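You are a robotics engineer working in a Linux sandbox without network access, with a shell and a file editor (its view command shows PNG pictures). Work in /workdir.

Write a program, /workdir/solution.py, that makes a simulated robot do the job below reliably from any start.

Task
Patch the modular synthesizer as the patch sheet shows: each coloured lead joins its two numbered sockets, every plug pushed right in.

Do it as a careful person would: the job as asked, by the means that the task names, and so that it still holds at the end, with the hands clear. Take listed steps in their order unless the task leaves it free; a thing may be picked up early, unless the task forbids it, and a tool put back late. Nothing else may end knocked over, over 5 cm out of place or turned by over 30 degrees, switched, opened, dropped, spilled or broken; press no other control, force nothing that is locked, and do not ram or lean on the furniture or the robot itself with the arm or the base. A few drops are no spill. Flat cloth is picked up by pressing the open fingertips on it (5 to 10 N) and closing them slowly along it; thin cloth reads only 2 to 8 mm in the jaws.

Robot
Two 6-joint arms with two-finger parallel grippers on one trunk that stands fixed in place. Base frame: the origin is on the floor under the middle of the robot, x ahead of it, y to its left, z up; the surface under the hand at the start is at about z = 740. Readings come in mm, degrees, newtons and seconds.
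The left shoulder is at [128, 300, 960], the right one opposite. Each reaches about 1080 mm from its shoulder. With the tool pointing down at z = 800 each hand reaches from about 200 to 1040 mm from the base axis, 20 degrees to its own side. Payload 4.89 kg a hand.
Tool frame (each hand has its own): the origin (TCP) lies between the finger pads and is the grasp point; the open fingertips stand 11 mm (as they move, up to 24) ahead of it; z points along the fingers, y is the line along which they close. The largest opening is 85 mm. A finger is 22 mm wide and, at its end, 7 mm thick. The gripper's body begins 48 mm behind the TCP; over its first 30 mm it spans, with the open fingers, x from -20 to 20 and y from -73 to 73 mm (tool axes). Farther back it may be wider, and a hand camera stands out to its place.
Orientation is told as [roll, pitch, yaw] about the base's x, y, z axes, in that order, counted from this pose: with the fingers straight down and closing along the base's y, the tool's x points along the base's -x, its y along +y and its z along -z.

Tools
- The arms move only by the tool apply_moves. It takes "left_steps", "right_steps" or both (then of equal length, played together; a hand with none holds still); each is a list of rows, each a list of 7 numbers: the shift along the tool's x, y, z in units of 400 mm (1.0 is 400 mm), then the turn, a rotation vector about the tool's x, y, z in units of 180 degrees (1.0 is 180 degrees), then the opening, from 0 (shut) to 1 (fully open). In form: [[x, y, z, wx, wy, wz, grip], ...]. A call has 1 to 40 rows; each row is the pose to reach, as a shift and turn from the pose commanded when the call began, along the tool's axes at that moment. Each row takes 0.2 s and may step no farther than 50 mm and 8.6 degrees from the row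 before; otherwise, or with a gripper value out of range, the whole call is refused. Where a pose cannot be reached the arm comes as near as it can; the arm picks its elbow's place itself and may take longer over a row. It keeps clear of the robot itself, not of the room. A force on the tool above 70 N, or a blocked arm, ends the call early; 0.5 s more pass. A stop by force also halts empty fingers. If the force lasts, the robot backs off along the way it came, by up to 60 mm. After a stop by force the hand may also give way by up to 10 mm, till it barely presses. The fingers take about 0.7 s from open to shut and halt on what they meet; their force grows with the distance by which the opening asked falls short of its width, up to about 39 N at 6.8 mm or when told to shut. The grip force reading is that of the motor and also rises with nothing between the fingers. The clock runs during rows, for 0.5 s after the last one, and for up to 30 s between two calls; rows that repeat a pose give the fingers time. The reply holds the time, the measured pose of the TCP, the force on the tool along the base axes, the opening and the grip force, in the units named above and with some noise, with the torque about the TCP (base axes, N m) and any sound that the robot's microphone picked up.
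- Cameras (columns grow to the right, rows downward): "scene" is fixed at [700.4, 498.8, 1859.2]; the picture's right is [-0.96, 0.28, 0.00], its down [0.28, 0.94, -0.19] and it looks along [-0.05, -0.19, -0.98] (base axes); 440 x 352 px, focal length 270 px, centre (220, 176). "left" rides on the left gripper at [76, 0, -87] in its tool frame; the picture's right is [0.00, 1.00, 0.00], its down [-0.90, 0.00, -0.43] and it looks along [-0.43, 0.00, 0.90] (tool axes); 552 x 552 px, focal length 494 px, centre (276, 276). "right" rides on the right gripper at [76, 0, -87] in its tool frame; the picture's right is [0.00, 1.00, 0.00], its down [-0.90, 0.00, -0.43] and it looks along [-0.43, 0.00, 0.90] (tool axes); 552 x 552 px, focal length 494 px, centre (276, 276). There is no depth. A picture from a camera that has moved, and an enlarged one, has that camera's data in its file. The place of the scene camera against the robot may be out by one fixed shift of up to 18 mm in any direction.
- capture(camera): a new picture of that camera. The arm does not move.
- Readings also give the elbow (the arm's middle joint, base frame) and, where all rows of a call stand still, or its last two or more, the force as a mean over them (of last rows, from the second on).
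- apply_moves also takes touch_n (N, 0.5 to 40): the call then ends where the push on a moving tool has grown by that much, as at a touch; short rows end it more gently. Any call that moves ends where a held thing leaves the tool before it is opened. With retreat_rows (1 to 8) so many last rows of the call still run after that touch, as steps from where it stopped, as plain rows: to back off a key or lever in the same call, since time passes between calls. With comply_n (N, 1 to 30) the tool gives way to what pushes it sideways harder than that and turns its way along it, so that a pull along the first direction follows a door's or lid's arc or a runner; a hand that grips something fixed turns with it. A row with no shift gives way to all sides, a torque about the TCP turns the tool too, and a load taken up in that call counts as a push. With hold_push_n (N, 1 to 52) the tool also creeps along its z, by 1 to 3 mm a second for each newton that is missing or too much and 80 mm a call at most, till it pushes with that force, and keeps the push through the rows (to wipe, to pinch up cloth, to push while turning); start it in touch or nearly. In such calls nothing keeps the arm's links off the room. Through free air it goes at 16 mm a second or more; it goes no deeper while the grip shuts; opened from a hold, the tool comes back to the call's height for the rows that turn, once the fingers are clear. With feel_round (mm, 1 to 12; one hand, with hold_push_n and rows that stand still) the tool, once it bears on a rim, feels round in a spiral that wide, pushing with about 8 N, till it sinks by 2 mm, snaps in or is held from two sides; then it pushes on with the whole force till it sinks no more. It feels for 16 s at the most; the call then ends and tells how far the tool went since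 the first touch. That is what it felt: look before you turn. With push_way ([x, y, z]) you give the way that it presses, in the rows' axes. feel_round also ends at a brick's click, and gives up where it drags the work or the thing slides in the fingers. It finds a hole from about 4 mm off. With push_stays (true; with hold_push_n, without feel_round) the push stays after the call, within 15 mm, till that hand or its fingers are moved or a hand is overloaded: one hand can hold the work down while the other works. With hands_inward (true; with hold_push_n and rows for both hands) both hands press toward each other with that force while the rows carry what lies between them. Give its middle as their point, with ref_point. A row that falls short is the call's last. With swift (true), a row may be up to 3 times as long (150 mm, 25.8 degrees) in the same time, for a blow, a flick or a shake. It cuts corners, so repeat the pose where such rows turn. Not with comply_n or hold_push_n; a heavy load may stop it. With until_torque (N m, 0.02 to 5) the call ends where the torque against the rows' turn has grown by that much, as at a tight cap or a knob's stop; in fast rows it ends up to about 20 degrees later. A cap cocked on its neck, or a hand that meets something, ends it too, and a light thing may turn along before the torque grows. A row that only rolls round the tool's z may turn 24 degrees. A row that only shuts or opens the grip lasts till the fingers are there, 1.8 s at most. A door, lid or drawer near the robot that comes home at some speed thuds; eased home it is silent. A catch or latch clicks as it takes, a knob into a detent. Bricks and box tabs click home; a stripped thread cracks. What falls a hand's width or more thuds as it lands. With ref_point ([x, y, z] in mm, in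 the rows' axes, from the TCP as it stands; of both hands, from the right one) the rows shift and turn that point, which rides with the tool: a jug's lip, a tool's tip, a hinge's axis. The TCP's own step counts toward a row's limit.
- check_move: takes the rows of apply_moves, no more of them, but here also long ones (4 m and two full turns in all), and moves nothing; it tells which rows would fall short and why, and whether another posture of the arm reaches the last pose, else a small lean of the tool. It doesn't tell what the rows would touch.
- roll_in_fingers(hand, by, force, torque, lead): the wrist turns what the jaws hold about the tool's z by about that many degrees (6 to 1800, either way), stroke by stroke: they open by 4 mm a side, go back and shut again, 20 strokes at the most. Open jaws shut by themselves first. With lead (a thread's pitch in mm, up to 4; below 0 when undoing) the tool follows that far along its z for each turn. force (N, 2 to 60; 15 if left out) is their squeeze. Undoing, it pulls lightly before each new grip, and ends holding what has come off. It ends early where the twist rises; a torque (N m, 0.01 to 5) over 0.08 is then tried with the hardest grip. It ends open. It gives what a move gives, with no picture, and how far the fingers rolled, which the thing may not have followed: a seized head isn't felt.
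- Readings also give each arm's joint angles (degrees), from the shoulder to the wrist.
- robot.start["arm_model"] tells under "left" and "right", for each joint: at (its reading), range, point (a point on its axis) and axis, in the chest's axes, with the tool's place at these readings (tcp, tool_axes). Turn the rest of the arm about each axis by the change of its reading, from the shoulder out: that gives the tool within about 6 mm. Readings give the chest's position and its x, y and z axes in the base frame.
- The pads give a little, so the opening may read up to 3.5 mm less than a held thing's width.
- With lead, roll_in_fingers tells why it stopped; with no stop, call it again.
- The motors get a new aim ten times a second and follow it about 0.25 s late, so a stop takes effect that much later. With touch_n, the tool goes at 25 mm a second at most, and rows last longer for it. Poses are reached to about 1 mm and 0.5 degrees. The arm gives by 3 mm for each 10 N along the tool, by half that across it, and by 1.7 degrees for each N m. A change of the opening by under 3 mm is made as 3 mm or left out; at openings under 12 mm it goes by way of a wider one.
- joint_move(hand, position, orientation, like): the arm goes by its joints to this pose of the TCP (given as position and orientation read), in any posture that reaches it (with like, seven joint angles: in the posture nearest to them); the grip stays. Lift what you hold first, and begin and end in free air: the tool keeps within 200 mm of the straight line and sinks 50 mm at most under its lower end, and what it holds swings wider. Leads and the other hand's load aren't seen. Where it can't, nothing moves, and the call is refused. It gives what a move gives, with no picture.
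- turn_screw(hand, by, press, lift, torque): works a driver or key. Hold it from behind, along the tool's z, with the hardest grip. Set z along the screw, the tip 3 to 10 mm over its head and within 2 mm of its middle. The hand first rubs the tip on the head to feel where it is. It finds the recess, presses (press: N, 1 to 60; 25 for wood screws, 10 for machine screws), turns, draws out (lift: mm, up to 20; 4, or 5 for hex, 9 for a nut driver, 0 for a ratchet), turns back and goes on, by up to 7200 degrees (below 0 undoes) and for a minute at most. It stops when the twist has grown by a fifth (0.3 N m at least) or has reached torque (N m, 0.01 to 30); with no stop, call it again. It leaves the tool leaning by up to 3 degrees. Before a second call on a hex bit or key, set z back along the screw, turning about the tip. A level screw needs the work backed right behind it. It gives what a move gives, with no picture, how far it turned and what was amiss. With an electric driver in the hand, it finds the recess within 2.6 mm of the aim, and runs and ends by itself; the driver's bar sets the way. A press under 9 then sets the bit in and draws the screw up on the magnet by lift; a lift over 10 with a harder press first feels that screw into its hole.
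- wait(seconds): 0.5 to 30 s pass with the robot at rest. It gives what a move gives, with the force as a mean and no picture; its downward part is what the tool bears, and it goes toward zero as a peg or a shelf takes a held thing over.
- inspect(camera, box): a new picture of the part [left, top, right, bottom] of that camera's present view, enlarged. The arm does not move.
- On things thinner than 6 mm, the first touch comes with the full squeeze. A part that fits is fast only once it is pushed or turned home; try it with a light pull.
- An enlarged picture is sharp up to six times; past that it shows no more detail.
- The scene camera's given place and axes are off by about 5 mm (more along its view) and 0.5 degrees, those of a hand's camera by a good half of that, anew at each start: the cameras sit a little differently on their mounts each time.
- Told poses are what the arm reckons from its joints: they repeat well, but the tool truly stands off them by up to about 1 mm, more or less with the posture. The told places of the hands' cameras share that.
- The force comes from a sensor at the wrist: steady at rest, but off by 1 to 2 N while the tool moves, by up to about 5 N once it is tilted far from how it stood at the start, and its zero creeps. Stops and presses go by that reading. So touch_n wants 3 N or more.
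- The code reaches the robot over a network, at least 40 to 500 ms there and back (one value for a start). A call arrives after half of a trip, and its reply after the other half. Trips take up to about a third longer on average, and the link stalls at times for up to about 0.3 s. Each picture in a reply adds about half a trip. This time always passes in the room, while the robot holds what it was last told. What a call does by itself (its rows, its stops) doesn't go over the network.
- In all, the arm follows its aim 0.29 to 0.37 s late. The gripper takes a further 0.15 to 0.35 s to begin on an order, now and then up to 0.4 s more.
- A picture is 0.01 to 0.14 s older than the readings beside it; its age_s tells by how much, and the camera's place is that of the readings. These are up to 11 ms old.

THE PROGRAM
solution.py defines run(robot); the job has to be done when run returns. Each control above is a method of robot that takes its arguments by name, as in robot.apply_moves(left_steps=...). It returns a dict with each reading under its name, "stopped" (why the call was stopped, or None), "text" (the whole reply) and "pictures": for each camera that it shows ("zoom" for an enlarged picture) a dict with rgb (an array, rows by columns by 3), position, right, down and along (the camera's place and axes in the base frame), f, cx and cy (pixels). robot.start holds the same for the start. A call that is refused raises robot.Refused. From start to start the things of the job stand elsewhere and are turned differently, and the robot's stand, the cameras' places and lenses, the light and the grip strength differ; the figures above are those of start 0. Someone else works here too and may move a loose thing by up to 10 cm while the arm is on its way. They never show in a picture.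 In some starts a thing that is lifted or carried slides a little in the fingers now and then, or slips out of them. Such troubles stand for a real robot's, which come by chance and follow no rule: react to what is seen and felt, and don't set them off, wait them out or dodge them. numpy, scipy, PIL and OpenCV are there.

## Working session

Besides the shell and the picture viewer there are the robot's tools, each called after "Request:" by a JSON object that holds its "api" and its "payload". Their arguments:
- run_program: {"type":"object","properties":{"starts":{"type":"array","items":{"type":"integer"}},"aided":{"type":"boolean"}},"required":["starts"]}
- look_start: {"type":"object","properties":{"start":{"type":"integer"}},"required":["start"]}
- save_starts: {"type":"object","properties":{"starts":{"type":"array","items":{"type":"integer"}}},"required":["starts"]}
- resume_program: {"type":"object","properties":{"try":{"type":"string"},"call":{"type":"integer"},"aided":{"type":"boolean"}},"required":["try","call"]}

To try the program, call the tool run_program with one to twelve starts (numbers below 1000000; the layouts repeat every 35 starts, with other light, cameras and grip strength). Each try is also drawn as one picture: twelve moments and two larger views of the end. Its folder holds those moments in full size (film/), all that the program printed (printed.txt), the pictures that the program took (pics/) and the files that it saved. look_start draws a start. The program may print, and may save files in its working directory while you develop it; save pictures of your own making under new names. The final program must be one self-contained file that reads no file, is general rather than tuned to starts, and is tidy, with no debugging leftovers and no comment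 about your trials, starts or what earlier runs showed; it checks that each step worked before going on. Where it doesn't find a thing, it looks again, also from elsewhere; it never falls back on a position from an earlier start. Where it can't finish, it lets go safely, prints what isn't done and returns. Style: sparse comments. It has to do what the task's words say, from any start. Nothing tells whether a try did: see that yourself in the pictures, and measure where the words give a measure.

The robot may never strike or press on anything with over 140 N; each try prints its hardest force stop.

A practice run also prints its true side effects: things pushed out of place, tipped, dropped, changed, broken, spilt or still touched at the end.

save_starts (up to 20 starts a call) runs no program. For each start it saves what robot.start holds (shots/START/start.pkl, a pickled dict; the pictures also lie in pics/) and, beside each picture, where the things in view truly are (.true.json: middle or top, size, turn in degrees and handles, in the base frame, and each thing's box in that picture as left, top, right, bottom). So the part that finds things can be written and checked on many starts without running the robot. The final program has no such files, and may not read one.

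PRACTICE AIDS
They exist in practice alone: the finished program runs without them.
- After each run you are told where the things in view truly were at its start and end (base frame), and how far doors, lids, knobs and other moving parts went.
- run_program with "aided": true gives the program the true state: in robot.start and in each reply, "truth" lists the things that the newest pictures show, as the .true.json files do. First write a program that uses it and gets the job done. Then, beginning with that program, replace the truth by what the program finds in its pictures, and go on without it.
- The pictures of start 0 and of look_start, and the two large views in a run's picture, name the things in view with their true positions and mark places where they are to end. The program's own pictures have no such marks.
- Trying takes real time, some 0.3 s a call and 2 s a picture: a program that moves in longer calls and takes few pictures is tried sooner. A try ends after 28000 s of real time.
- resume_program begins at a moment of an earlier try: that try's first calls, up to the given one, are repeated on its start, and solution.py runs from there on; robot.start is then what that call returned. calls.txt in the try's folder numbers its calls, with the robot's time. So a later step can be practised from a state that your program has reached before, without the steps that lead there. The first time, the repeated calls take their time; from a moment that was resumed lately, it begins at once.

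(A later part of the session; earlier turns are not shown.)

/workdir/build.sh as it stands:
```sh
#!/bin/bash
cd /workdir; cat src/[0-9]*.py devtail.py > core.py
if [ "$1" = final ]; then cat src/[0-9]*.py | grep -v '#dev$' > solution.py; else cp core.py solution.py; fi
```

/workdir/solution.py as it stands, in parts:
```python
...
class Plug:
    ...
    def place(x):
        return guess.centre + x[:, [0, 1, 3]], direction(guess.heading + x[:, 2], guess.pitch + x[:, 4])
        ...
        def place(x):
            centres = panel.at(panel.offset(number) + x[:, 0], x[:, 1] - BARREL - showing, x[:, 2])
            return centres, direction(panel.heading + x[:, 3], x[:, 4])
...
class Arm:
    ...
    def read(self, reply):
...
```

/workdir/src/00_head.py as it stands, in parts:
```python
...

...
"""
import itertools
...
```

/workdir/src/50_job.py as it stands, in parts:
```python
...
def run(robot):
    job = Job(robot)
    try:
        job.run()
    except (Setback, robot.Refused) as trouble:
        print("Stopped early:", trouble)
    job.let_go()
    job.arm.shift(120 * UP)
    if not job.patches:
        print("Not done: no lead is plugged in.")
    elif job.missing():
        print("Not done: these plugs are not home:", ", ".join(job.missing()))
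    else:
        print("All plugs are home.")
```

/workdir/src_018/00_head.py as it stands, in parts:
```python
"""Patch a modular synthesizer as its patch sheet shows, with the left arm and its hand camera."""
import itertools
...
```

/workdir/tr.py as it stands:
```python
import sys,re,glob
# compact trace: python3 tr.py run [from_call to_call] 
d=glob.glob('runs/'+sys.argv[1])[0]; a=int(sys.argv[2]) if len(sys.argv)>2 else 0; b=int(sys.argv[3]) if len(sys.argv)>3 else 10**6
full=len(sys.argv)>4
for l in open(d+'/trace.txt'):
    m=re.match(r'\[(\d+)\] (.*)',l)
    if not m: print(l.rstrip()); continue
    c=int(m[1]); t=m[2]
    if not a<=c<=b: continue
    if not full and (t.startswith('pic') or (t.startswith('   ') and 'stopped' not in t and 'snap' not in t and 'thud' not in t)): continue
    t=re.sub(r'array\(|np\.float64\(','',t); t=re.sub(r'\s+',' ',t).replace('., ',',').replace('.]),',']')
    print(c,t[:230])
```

```bash
cd /workdir; python3 tr.py 020_start80 0 200 | grep -vE "final|track| tip " | cut -c1-170 | head -30; python3 - <<'E'
p='src/00_head.py'; s=open(p).read()
s=s.replace('''"""Patch a modular synthesizer as its patch sheet shows, with the left arm and its hand camera."""''','''"""Patch a modular synthesizer as its patch sheet shows.

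The left hand finds the sockets, the sheet and the plugs with its camera and pushes each plug home,
while the right hand holds the case down.
"""''')
open(p,'w').write(s)
E
./build.sh final; grep -nE "trace|#dev|\.last\b|print|open\(" solution.py; python3 -m pyflakes solution.py 2>&1 | head; python3 -c "import solution; print('ok')"; wc solution.py; awk 'length>120' solution.py | wc -l; grep -n "#" solution.py
python3 - <<'E'
import ast,re
s=open('/workdir/solution.py').read(); t=ast.parse(s)
names=[n.name for n in ast.walk(t) if isinstance(n,(ast.FunctionDef,ast.ClassDef))]+[x.id for n in t.body if isinstance(n,ast.Assign) for tt in n.targets for x in ast.walk(tt) if isinstance(x,ast.Name)]
print([n for n in names if len(re.findall(r'\b'+n+r'\b',s))<2])
E
```

```text
2 plugs blue [([ 7,-53] -19, 0.71)]
2 == blue 11 0
2 setback the plug lies where the fingers cannot get at it
5 plugs blue [([ 8,-52] -23, 0.68)]
5 == blue 11 1
5 setback the plug lies where the fingers cannot get at it
8 plugs blue [([ 9,-52] -24, 0.68)]
10 plugs blue [([ 6,-51] -21, 0.76)]
10 == blue 11 2
10 grasp (0, 25, 0)
13 setback the plug has to be moved first
16  l 1196.50 [634.3 468.3 766.5] [-44.8 25.1 0.1] F [-0.6 0.3 1.2] gap 3.20 stopped in row 13 (left hand): the force on the tool changed by as much as was asked; the com
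20 plugs blue [([ -31,-164] 25, 0.86)]
20 == blue 11 3
20 grasp (0, 25, 0)
22 plugs blue [([ -29,-164] 23, 0.89)]
22 grasp (0, 25, 0)
24 lying [ -31. -160.6 -38.5] -21.75 -7.67 0.81
24 grasp (0, 15, 0)
26 short 0.52
29 held [ 1.4 0. 20.9] [-41.9 0. 39. ] -> [ 0.5 0.1 20.5] [-42.5 0.2 39.3] 0.83
31 held [ 0.5 0.1 20.5] [-42.5 0.2 39.3] -> [-0.1 0.1 21.5] [-43.5 0.6 39.7] 0.81
31 brace 282.00 100 0
33  r 1230.00 [649.5 40.5 880.2] [45.3 -0. 0. ] F [ 0.3 -0.1 0.9] gap 0.00 stopped in row 15 (right hand): the force on the tool changed by as much as was asked; the comm
34 braced [-0.1 0.1 1. ] [-10.6 -5.9 49.4]
36 held [-0.1 0.1 21.5] [-43.5 0.6 39.7] -> [ 0.2 -0.1 21.2] [-43.1 -0.1 39.6] 0.80
36 hole [ 0.1 -0. -0.2]
52  l 1260.10 [666.6 234.2 806.8] [-44.9 22.2 -0.3] F [-15.1 12. 1. ] gap 14.70 snap
58 seated -0.05 0.85 True
72 cpu 16.01
244:    """The numbers printed above the sockets, by which the panel is found again with plugs in it."""
1148:        print("Stopped early:", trouble)
1152:        print("Not done: no lead is plugged in.")
1154:        print("Not done: these plugs are not home:", ", ".join(job.missing()))
1156:        print("All plugs are home.")
python3.13: No module named pyflakes
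ok
 1156  6401 54405 solution.py
0
17:# The synthesizer (mm). Its frame has the origin on the panel, midway along the row of sockets.
23:# A plug (mm), measured along its axis from the middle of the barrel.
384:# Points on a plug's edges: place along the axis, radius, rounding, and angle round the axis.
706:SLANT, STEEPEST = 25.0, 37.0  # Held more steeply, a plug hides its pin from the hand's camera.
709:SLIDING_N = 16.0  # Above this push a plug may slide in the fingers.
727:    # Looking
813:    # Picking up
842:        # It may rest on another lead, above the table.
927:    # Plugging in
1060:    # The whole job
[]
```

```bash
cd /workdir; sed -i 's/    except (Setback, robot.Refused) as trouble:/    except Exception as trouble:/' src/50_job.py; ./build.sh final; sed -n '700,1156p' solution.py; md5sum solution.py; cp solution.py final_021.py
```

```text
CRUISE_Z = 880.0
PARKED = (np.array([420.0, -280.0, 1120.0]), (0.0, 0.0, 0.0))
PICK_OPENING = 22.0
STANDOFF = 40.0
SLANT, STEEPEST = 25.0, 37.0  # Held more steeply, a plug hides its pin from the hand's camera.
HOLD_DOWN_N = 50.0
RIM_PUSH_N, GRIP_PUSH_N, FULL_PUSH_N = 14.0, 32.0, 45.0
SLIDING_N = 16.0  # Above this push a plug may slide in the fingers.
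SEATED_SCORE = 0.36


class Setback(Exception):
    """A step did not work."""


class Job:
    def __init__(self, robot):
        self.arm, self.helper = Arm(robot, "left"), Arm(robot, "right")
        self.mount = np.zeros(6)
        self.panel = self.digits = self.held = None
        self.braced = False
        self.patches, self.plugged, self.home = {}, {}, set()
        self.last_seen = {}
        self.failures = []

    # Looking

    def look(self):
        return View(self.arm.picture(), self.mount)

    def travel(self, position, angles, opening):
        arm = self.arm
        height = max(CRUISE_Z, min(arm.position[2], position[2]))
        if arm.position[2] < height - 1:
            arm.shift((height - arm.position[2]) * UP)
        waypoints = [(np.r_[position[:2], height], angles)] if position[2] < height else []
        if not arm.follow(waypoints + [(position, angles)], opening=opening):
            raise Setback("the arm was stopped on its way")

    def look_from(self, right, inward, up, swing, tilt):
        position = self.panel.at(right, inward, up)
        for more in (0, 10, 20):
            angles = (self.panel.heading + swing, tilt + more, 0)
            if self.arm.reaches(position, angles):
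                break
        self.travel(position, angles, WIDEST)
        return self.look()

    def find_panel(self):
        height = TABLE_Z + SOCKET_HEIGHT
        home = self.arm.position
        for heading in (-30, 10, -70, 50, -110):
            self.travel(home, (heading, 25, 0), WIDEST)
            row = find_row(self.look(), height)
            for back in (400, 430, 370, 460) if row else ():
                self.panel, count = row
                if count == SOCKETS and self.survey():
                    return
                row = find_row(self.look_from(0, -back, 300, 0, 25), height) or row
        raise Setback("the row of sockets was not found")

    def survey(self):
        """Calibrates the camera on the sockets; False unless all of them showed."""
        stations = ((0, -240, 150, 0, 30), (-170, -150, 100, 0, 30), (-170, -150, 120, -40, 10),
                    (0, -130, 95, 0, 45), (0, -130, 120, 0, 0), (170, -150, 120, 40, 10), (170, -150, 100, 0, 30))
        pictures = [self.look_from(*station).picture for station in stations]
        mount, panel, seen = calibrate(pictures, self.panel)
        if len(seen) == SOCKETS:
            self.mount, self.panel = mount, panel
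            self.digits = Digits([View(picture, mount) for picture in pictures], panel)
        return len(seen) == SOCKETS

    def track_panel(self, view):
        panel = self.digits.locate(view, self.panel)
        self.panel = panel or self.panel
        return panel is not None

    def find_panel_again(self):
        for right in (0, -150, 150):
            view = self.look_from(right, -260, 200, 0, 25)
            panel = self.digits.locate(view, self.panel) or self.digits.locate(view, self.panel, 108, 20)
            if panel:
                self.panel = panel
                return
        raise Setback("the panel was not found again")

    def read_patches(self):
        for station in ((0, -200, 330, 0, 50), (0, -150, 280, 0, 55), (80, -250, 350, 0, 50), (-80, -250, 300, 0, 55)):
            patches = read_sheet(self.look_from(*station))
            if patches:
                return patches
        raise Setback("the patch sheet could not be read")

    def plugs_in(self, view, colour, middle=None, half=330):
        panel = self.panel
        hidden = [corners((-CASE_HALF_WIDTH, CASE_HALF_WIDTH), (-3, 380), (-SOCKET_HEIGHT, 40))]
        hidden += [corners(panel.offset(n) + np.array([-8, 8]), (-36, 0), (-8, 8)) for n in self.plugged]
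        if middle is None:
            middle = view.hit(view.centre, (TRAY_Z + RADIUS) * UP)
        found = find_plugs(view, colour, middle, half, [panel.at(*body.T) for body in hidden])
        return [plug for plug in found if -380 < panel.local(plug.centre)[1] < 150]

    def sightings(self, colour):
        """Yields the loose plugs of a colour that show from ever more distant viewpoints."""
        right, inward, _ = self.panel.local(self.last_seen.get(colour, self.panel.at(0, -120)))
        near = [(right + a, inward + b) for a, b in ((0, -120), (-90, -60), (90, -180))]
        wide = sorted(((r, -250) for r in (-330, -110, 110, 330)), key=lambda spot: abs(spot[0] - right))
        for right, inward in near + wide:
            view = self.look_from(np.clip(right, -340, 380), np.clip(inward, -330, -120), 230, 0, 0)
            yield self.plugs_in(view, colour)

    # Picking up

    def plan_grasp(self, plug, swings=(0, 7, -7, 180)):
        """The swing from the plug's heading, the position and the angles of the easiest grasp."""
        def effort(choice):
            swing, tilt, roll = choice
            return abs(swing) / 4 + abs(tilt - (SLANT + plug.pitch if swing < 90 else 0)) / 10 + abs(roll) / 6

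        for swing, tilt, roll in sorted(itertools.product(swings, range(-5, 50, 5), range(-18, 19, 6)), key=effort):
            angles = (plug.heading + swing, tilt, roll)
            position = grasp_position(plug, angles)
            if (all(hand_clears(self.panel, self.plugged, position + up * UP, angles) for up in (0, 15, 30, 60))
                    and all(self.arm.reaches(position + up * UP, angles) for up in (0, 115))):
                return swing, position, angles
        raise Setback("the plug lies where the fingers cannot get at it")

    def close_in(self, colour, plug):
        """Comes down over a plug, measuring it from two heights; gives the plug and the hand's swing."""
        swing, position, angles = self.plan_grasp(plug)
        self.travel(position + 110 * UP - 25 * direction(angles[0]) * (angles[1] > 15), angles, PICK_OPENING)
        far = self.look()
        there = [p for p in self.plugs_in(far, colour, plug.centre, 70)
                 if np.linalg.norm(p.centre - plug.centre) < 32 and abs(p.axis @ plug.axis) > 0.9]
        if not there:
            raise Setback("the plug is not where it was")
        plug = Plug(there[0].centre, there[0].axis * np.sign(there[0].axis @ plug.axis))
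        _, position, angles = self.plan_grasp(plug, [swing])
        self.arm.go(position + 28 * UP, angles)
        views = [far, self.look()]
        # It may rest on another lead, above the table.
        centres = (far.hit(far.project(plug.centre), plug.centre + up * UP) for up in (0, 12, 24))
        guesses = [Plug(centre, plug.axis) for centre in centres]
        plug = first_good((fit_lying(views, colour, guess, (2.5, 2.5, 2, 4, 5), EDGES) for guess in guesses), 0.55)
        if plug.score < 0.42:
            raise Setback("the plug does not show from close by")
        plug.centre[2] = max(plug.centre[2], TABLE_Z + RADIUS)
        return plug, swing

    def pick(self, colour, plug):
        arm = self.arm
        self.last_seen[colour] = plug.centre
        plug, swing = self.close_in(colour, plug)
        _, position, angles = self.plan_grasp(plug, [swing])
        for opening in (PICK_OPENING, 18.0):
            arm.go(position + 17 * UP, angles, opening=opening + abs(swing) % 180 * 0.6)
            arm.go(position, angles, step=2.0, touch_n=4.0)
            short = arm.position[2] - position[2]
            if short < 2.5:
                break
        if short > 6:
            raise Setback("the fingers did not get down to the plug")
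        self.shut_on(plug)
        if not 11.5 < arm.gap < 17.5:
            arm.grip(PICK_OPENING)
            raise Setback("the plug is not alone between the fingers")
        self.carry([(arm.position + 40 * UP, arm.angles)])
        if swing == 180:
            raise Setback("the plug has to be turned round")
        self.check_held(colour, self.look())

    def draw_clear(self, plug):
        """Takes a plug that could not be picked up by its cable, to lay it down in a better place."""
        cable = Plug(np.r_[(plug.centre - 35 * plug.axis)[:2], TABLE_Z + RADIUS], direction(plug.heading))
        _, position, angles = self.plan_grasp(cable, (0, 20, -20, 180))
        self.travel(position + 28 * UP, angles, 16.0)
        self.arm.go(position, angles, step=2.0, touch_n=4.0)
        self.shut_on(plug)
        raise Setback("the plug has to be moved first")

    def shut_on(self, plug):
        arm = self.arm
        arm.grip(0.0)
        self.held = Plug(arm.axes.T @ (plug.centre - arm.position) * [1, 0, 1], arm.axes.T @ plug.axis * [1, 0, 1])

    def check_held(self, colour, view):
        held = fit_held(view, colour, self.arm, self.held)
        if held.score < 0.44:
            raise Setback("the plug does not show in the fingers")
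        if not (-10 < held_pose(held, UP, 0)[1][1] < STEEPEST and held.centre @ held.axis > -2):
            raise Setback("the plug sits badly in the fingers")
        self.held = held

    def carry(self, waypoints, **options):
        if not self.arm.follow(waypoints, step=20, **options) or not self.arm.holds():
            raise Setback("the plug was lost or held up on the way")

    def lay_down(self):
        """Lowers the held plug to the table, well clear of the case and pointing toward it."""
        arm, panel = self.arm, self.panel
        right = panel.local(arm.position)[0]
        if self.depth() > -STANDOFF and abs(right) < CASE_HALF_WIDTH:
            arm.shift((-STANDOFF - self.depth()) * panel.inward, step=10, touch_n=20.0)
        centre = panel.at(np.clip(right, -200, 300), -170, TRAY_Z + RADIUS - panel.origin[2])
        for swing in (0, 30, -30, 60, -60, 90, -90):
            plug = Plug(centre, direction(panel.heading + swing))
            position, angles = held_pose(self.held, plug.tip, plug.heading)
            if arm.reaches(position, angles):
                break
        height = max(arm.position[2], panel.origin[2] + 55)
        if arm.follow([(np.r_[arm.position[:2], height], arm.angles), (np.r_[position[:2], height], angles),
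                       (position + 30 * UP, angles)], step=20, touch_n=10.0):
            arm.shift(-38 * UP, step=3, touch_n=4.0)

    def let_go(self, colour=None):
        """Lays down what is held and lifts both hands clear."""
        arm = self.arm
        self.unbrace()
        if arm.holds():
            self.lay_down()
        if arm.opening == 0:
            self.last_seen[colour] = arm.position
            arm.grip(PICK_OPENING)
        arm.shift(max(CRUISE_Z - arm.position[2], 0) * UP, step=20)

    # Plugging in

    def brace(self, number):
        """Holds the case down with the other hand, which would slide under the push alone."""
        helper, panel = self.helper, self.panel
        offset = panel.offset(number)
        spots = [(CASE_HALF_WIDTH - 5, 100, tilt) for tilt in (0, 8)]
        if offset < PITCH:
            spots = [(right, 22, 30) for right in np.arange(max(offset + 130, -60), 250, 20)] + spots
        for right, inward, tilt in spots:
            angles = (panel.heading + 90, tilt, 0)
            position = panel.at(right, inward, top_of(inward) + 2) - tool_axes(angles) @ [min(tilt, 11), 0, 24]
            if all(helper.reaches(position + up * UP, angles) for up in (-15, 120)):
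                break
        else:
            return
        self.braced = True
        if not helper.follow([(position + up * UP, angles) for up in (120, 40, 16)], opening=0.0):
            raise Setback("the other hand was stopped on its way")
        helper.go(position - 10 * UP, angles, step=1.5, touch_n=8.0)
        helper.stay(10, hold_push_n=HOLD_DOWN_N, push_way=(helper.axes.T @ -UP).tolist(), push_stays=True)

    def unbrace(self):
        if self.braced:
            self.braced = False
            self.helper.follow([(self.helper.position + 120 * UP, self.helper.angles), PARKED])

    def tip_pose(self, hole, depth, up=0.0):
        return held_pose(self.held, hole + depth * self.panel.inward + up * UP, self.panel.heading)

    def depth(self):
        return self.panel.local(self.arm.position + self.arm.axes @ self.held.tip)[1]

    def insert(self, colour, number):
        """Puts the held plug into its socket and lets go; True if it snapped in."""
        arm = self.arm
        rise = max(self.panel.origin[2] + 55 - arm.position[2], 0)
        self.carry([(arm.position + rise * UP, arm.angles), self.tip_pose(self.panel.socket(number), -STANDOFF, 75)])
        view = self.look()
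        self.check_held(colour, view)
        if not self.track_panel(view):
            self.let_go(colour)
            self.find_panel_again()
            raise Setback("the panel had moved")
        self.brace(number)
        for right, up in ((0, 0), (0, 0), (0, 1.7), (0, -1.7), (1.7, 0), (-1.7, 0)):
            hole = self.panel.socket(number)
            self.carry([self.tip_pose(hole, -STANDOFF)])
            view = self.look()
            self.check_held(colour, view)
            for pixel in find_holes(view, self.panel, [number], 3.0).values():
                hole = view.hit(pixel, self.panel.origin, self.panel.inward)
            hole = hole + right * self.panel.right + up * UP
            self.carry([self.tip_pose(hole, depth) for depth in (-16, -9, -4)], touch_n=10.0)
            snapped = self.push_in(GRIP_PUSH_N)
            if not arm.holds():
                raise Setback("the plug was lost at the socket")
            if self.depth() > 13:
                arm.grip(PICK_OPENING)
                return snapped
            arm.shift((-14 - self.depth()) * self.panel.inward, step=4)
        raise Setback("the plug did not find its socket")

    def push_in(self, limit):
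        """Feeds the plug in by small steps, yielding to the socket; True if it snapped in."""
        arm, inward = self.arm, self.panel.inward
        snaps, unloaded = arm.snaps, [(arm.force, arm.torque)]
        snapped, stalls = False, 0
        for _ in range(32):
            force, torque = (arm.force, arm.torque) - np.mean(unloaded, 0)
            depth, push = self.depth(), -force @ inward
            if 0 < depth < 8 and push < 2:
                unloaded.append((arm.force, arm.torque))
            if push < SLIDING_N:
                deepest = min(depth + 14, 33)
            if not snapped and arm.snaps > snaps:
                snapped, limit = True, min(limit, push + 4)
            stalled = push > (limit if depth > 6 else RIM_PUSH_N)
            stalls += stalled
            pivot = arm.position + arm.axes @ self.held.tip - max(depth, 0) / 2 * inward
            twist = torque + np.cross(arm.position - pivot, force) / 1000
            twist -= twist @ inward * inward
            if stalls > (0 if snapped or depth > 28 else 3) or depth > deepest or not arm.holds():
                break
            step = -1.0 if stalled else 1.5 if snapped else 2.5 if push > 2 else 3.0
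            spin = (push > 5) * np.sign(twist) * np.clip(10 * (np.abs(twist) - 0.09 - 0.002 * push), 0, 1.2)
            arm.nudge(step * inward + 0.15 * (force + push * inward), spin, pivot)
        arm.shift(-0.15 * max(push, 0) * inward, step=3)
        return snapped

    def above(self, number):
        return self.panel.at(self.panel.offset(number), -35, 85), (self.panel.heading, 25, 0)

    def secure(self, number, snapped):
        """Looks at a plug in its socket, and pushes on its back till no pin shows."""
        arm, colour = self.arm, self.plugged[number]
        for pushes in range(4):
            arm.go(*self.above(number), step=20)
            view = self.look()
            if not self.track_panel(view):
                self.unbrace()
                self.find_panel_again()
                self.travel(*self.above(number), PICK_OPENING)
                continue
            plug, showing = fit_seated(view, colour, self.panel, number)
            if plug.score < SEATED_SCORE or showing > 27:
                del self.plugged[number]
                self.last_seen[colour] = arm.position
                raise Setback("the plug did not stay in its socket")
            if showing < (2.0 if snapped else 0.6 + 0.3 * pushes):
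                self.home.add(number)
                break
            if pushes < 3:
                snapped = self.press(number, plug)
        self.unbrace()

    def press(self, number, plug):
        """Shuts the fingers round a plug's tail, where they cannot slide, and pushes on the barrel's back."""
        arm = self.arm
        if not self.braced:
            self.brace(number)
        for tilt in (8, 16, 25):
            angles = (self.panel.heading, tilt, 0)
            position = plug.centre - (BARREL + 2) * plug.axis - tool_axes(angles) @ [-11, 0, 19]
            if arm.reaches(position, angles):
                break
        arm.go(position + 30 * UP, angles, step=20)
        arm.go(position, angles, step=3, touch_n=5.0)
        self.shut_on(plug)
        snapped = self.push_in(FULL_PUSH_N)
        arm.grip(PICK_OPENING)
        return snapped

    # The whole job

    def failed_near(self, plug):
        return sum(np.linalg.norm(plug.centre - place) < 15 for place in self.failures)

    def choose(self, plugs, free):
        """The next plug and its socket, paired so that the lead is not twisted."""
        def right(plug):
            return self.panel.local(plug.centre)[0]
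        side = np.sign(np.mean([right(plug) for plug in plugs]) - np.mean(self.panel.offset(free)))
        pairs = zip(sorted(plugs, key=lambda plug: side * right(plug)), sorted(free, key=lambda n: side * n))
        return min(pairs, key=lambda pair: self.failed_near(pair[0]))

    def patch(self, colour, numbers, plugs):
        """Plugs in a lead's free ends, beginning with the plugs already seen."""
        sightings, setbacks = self.sightings(colour), 0
        while setbacks < 8:
            free = [number for number in numbers if number not in self.plugged]
            if not free:
                return
            plug = None
            try:
                while not plugs:
                    plugs = next(sightings, None)
                    if plugs is None:
                        return
                    plugs = [p for p in plugs if p.score > 0.5 + 0.1 * self.failed_near(p)][:len(free)]
                plug, number = self.choose(plugs, free)
                plugs, sightings = [], self.sightings(colour)
                if self.failed_near(plug) == 2:
                    self.draw_clear(plug)
                self.pick(colour, plug)
                plug = None
                snapped = self.insert(colour, number)
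                self.plugged[number] = colour
                self.secure(number, snapped)
            except Setback as setback:
                setbacks += 1
                self.failures += [plug.centre] if plug else []
                self.let_go(colour)

    def inspect(self):
        """Looks along the row, and deals again with each plug that is not plainly home."""
        doubtful = []
        for middle in (13, 10, 7, 4, 1):
            view = self.look_from(self.panel.offset(middle), -110, 110, 0, 20)
            self.track_panel(view)
            for number in set(self.plugged) & {middle - 1, middle, middle + 1}:
                plug, showing = fit_seated(view, self.plugged[number], self.panel, number)
                if plug.score < SEATED_SCORE or showing > 1.5 or number not in self.home:
                    doubtful.append(number)
        for number in doubtful:
            self.home.discard(number)
            try:
                self.travel(*self.above(number), PICK_OPENING)
                self.secure(number, False)
            except Setback:
                self.let_go()

    def missing(self):
        return [f"{colour} {number}" for colour, numbers in self.patches.items()
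                for number in numbers if number not in self.home]

    def run(self):
        self.helper.go(*PARKED, opening=0.0)
        self.find_panel()
        self.patches = self.read_patches()
        views = [self.look_from(right, -250, 230, 0, 0) for right in (300, -300)]
        leads = {}
        for colour in self.patches:
            plugs = [plug for view in views for plug in self.plugs_in(view, colour) if plug.score > 0.5]
            leads[colour] = sorted(plugs, key=lambda plug: -plug.score)[:2]
        places = {colour: self.panel.local(plugs[0].centre)[0] if plugs else np.inf for colour, plugs in leads.items()}
        self.last_seen = {colour: plugs[0].centre for colour, plugs in leads.items() if plugs}
        for _ in range(3):
            self.failures = []
            for colour in sorted(self.patches, key=lambda c: (places[c] > 0, abs(places[c]))):
                self.patch(colour, self.patches[colour], leads.pop(colour, []))
            self.inspect()
            if not self.missing():
                break


def run(robot):
    job = Job(robot)
    try:
        job.run()
    except Exception as trouble:
        print("Stopped early:", trouble)
    job.let_go()
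    job.arm.shift(120 * UP)
    if not job.patches:
        print("Not done: no lead is plugged in.")
    elif job.missing():
        print("Not done: these plugs are not home:", ", ".join(job.missing()))
    else:
        print("All plugs are home.")
ea4b85d1c5524f351fc5ea41215812ff  solution.py
```

```bash
cd /workdir; python3 - <<'E'
p='src/50_job.py'; s=open(p).read()
s=s.replace('"""Holds the case down with the other hand, which would slide under the push alone."""','"""Holds the case down with the other hand, so that it does not slide under the push."""')
s=s.replace('"""Takes a plug that could not be picked up by its cable, to lay it down in a better place."""','"""Grips the cable of a plug that could not be picked up, to have it laid down in a better place."""')
open(p,'w').write(s)
E
./build.sh final; cp solution.py final_021.py; python3 -c "import solution"; md5sum solution.py
```

```text
34318edb542a67781d777ecc57d9c0a2  solution.py
```

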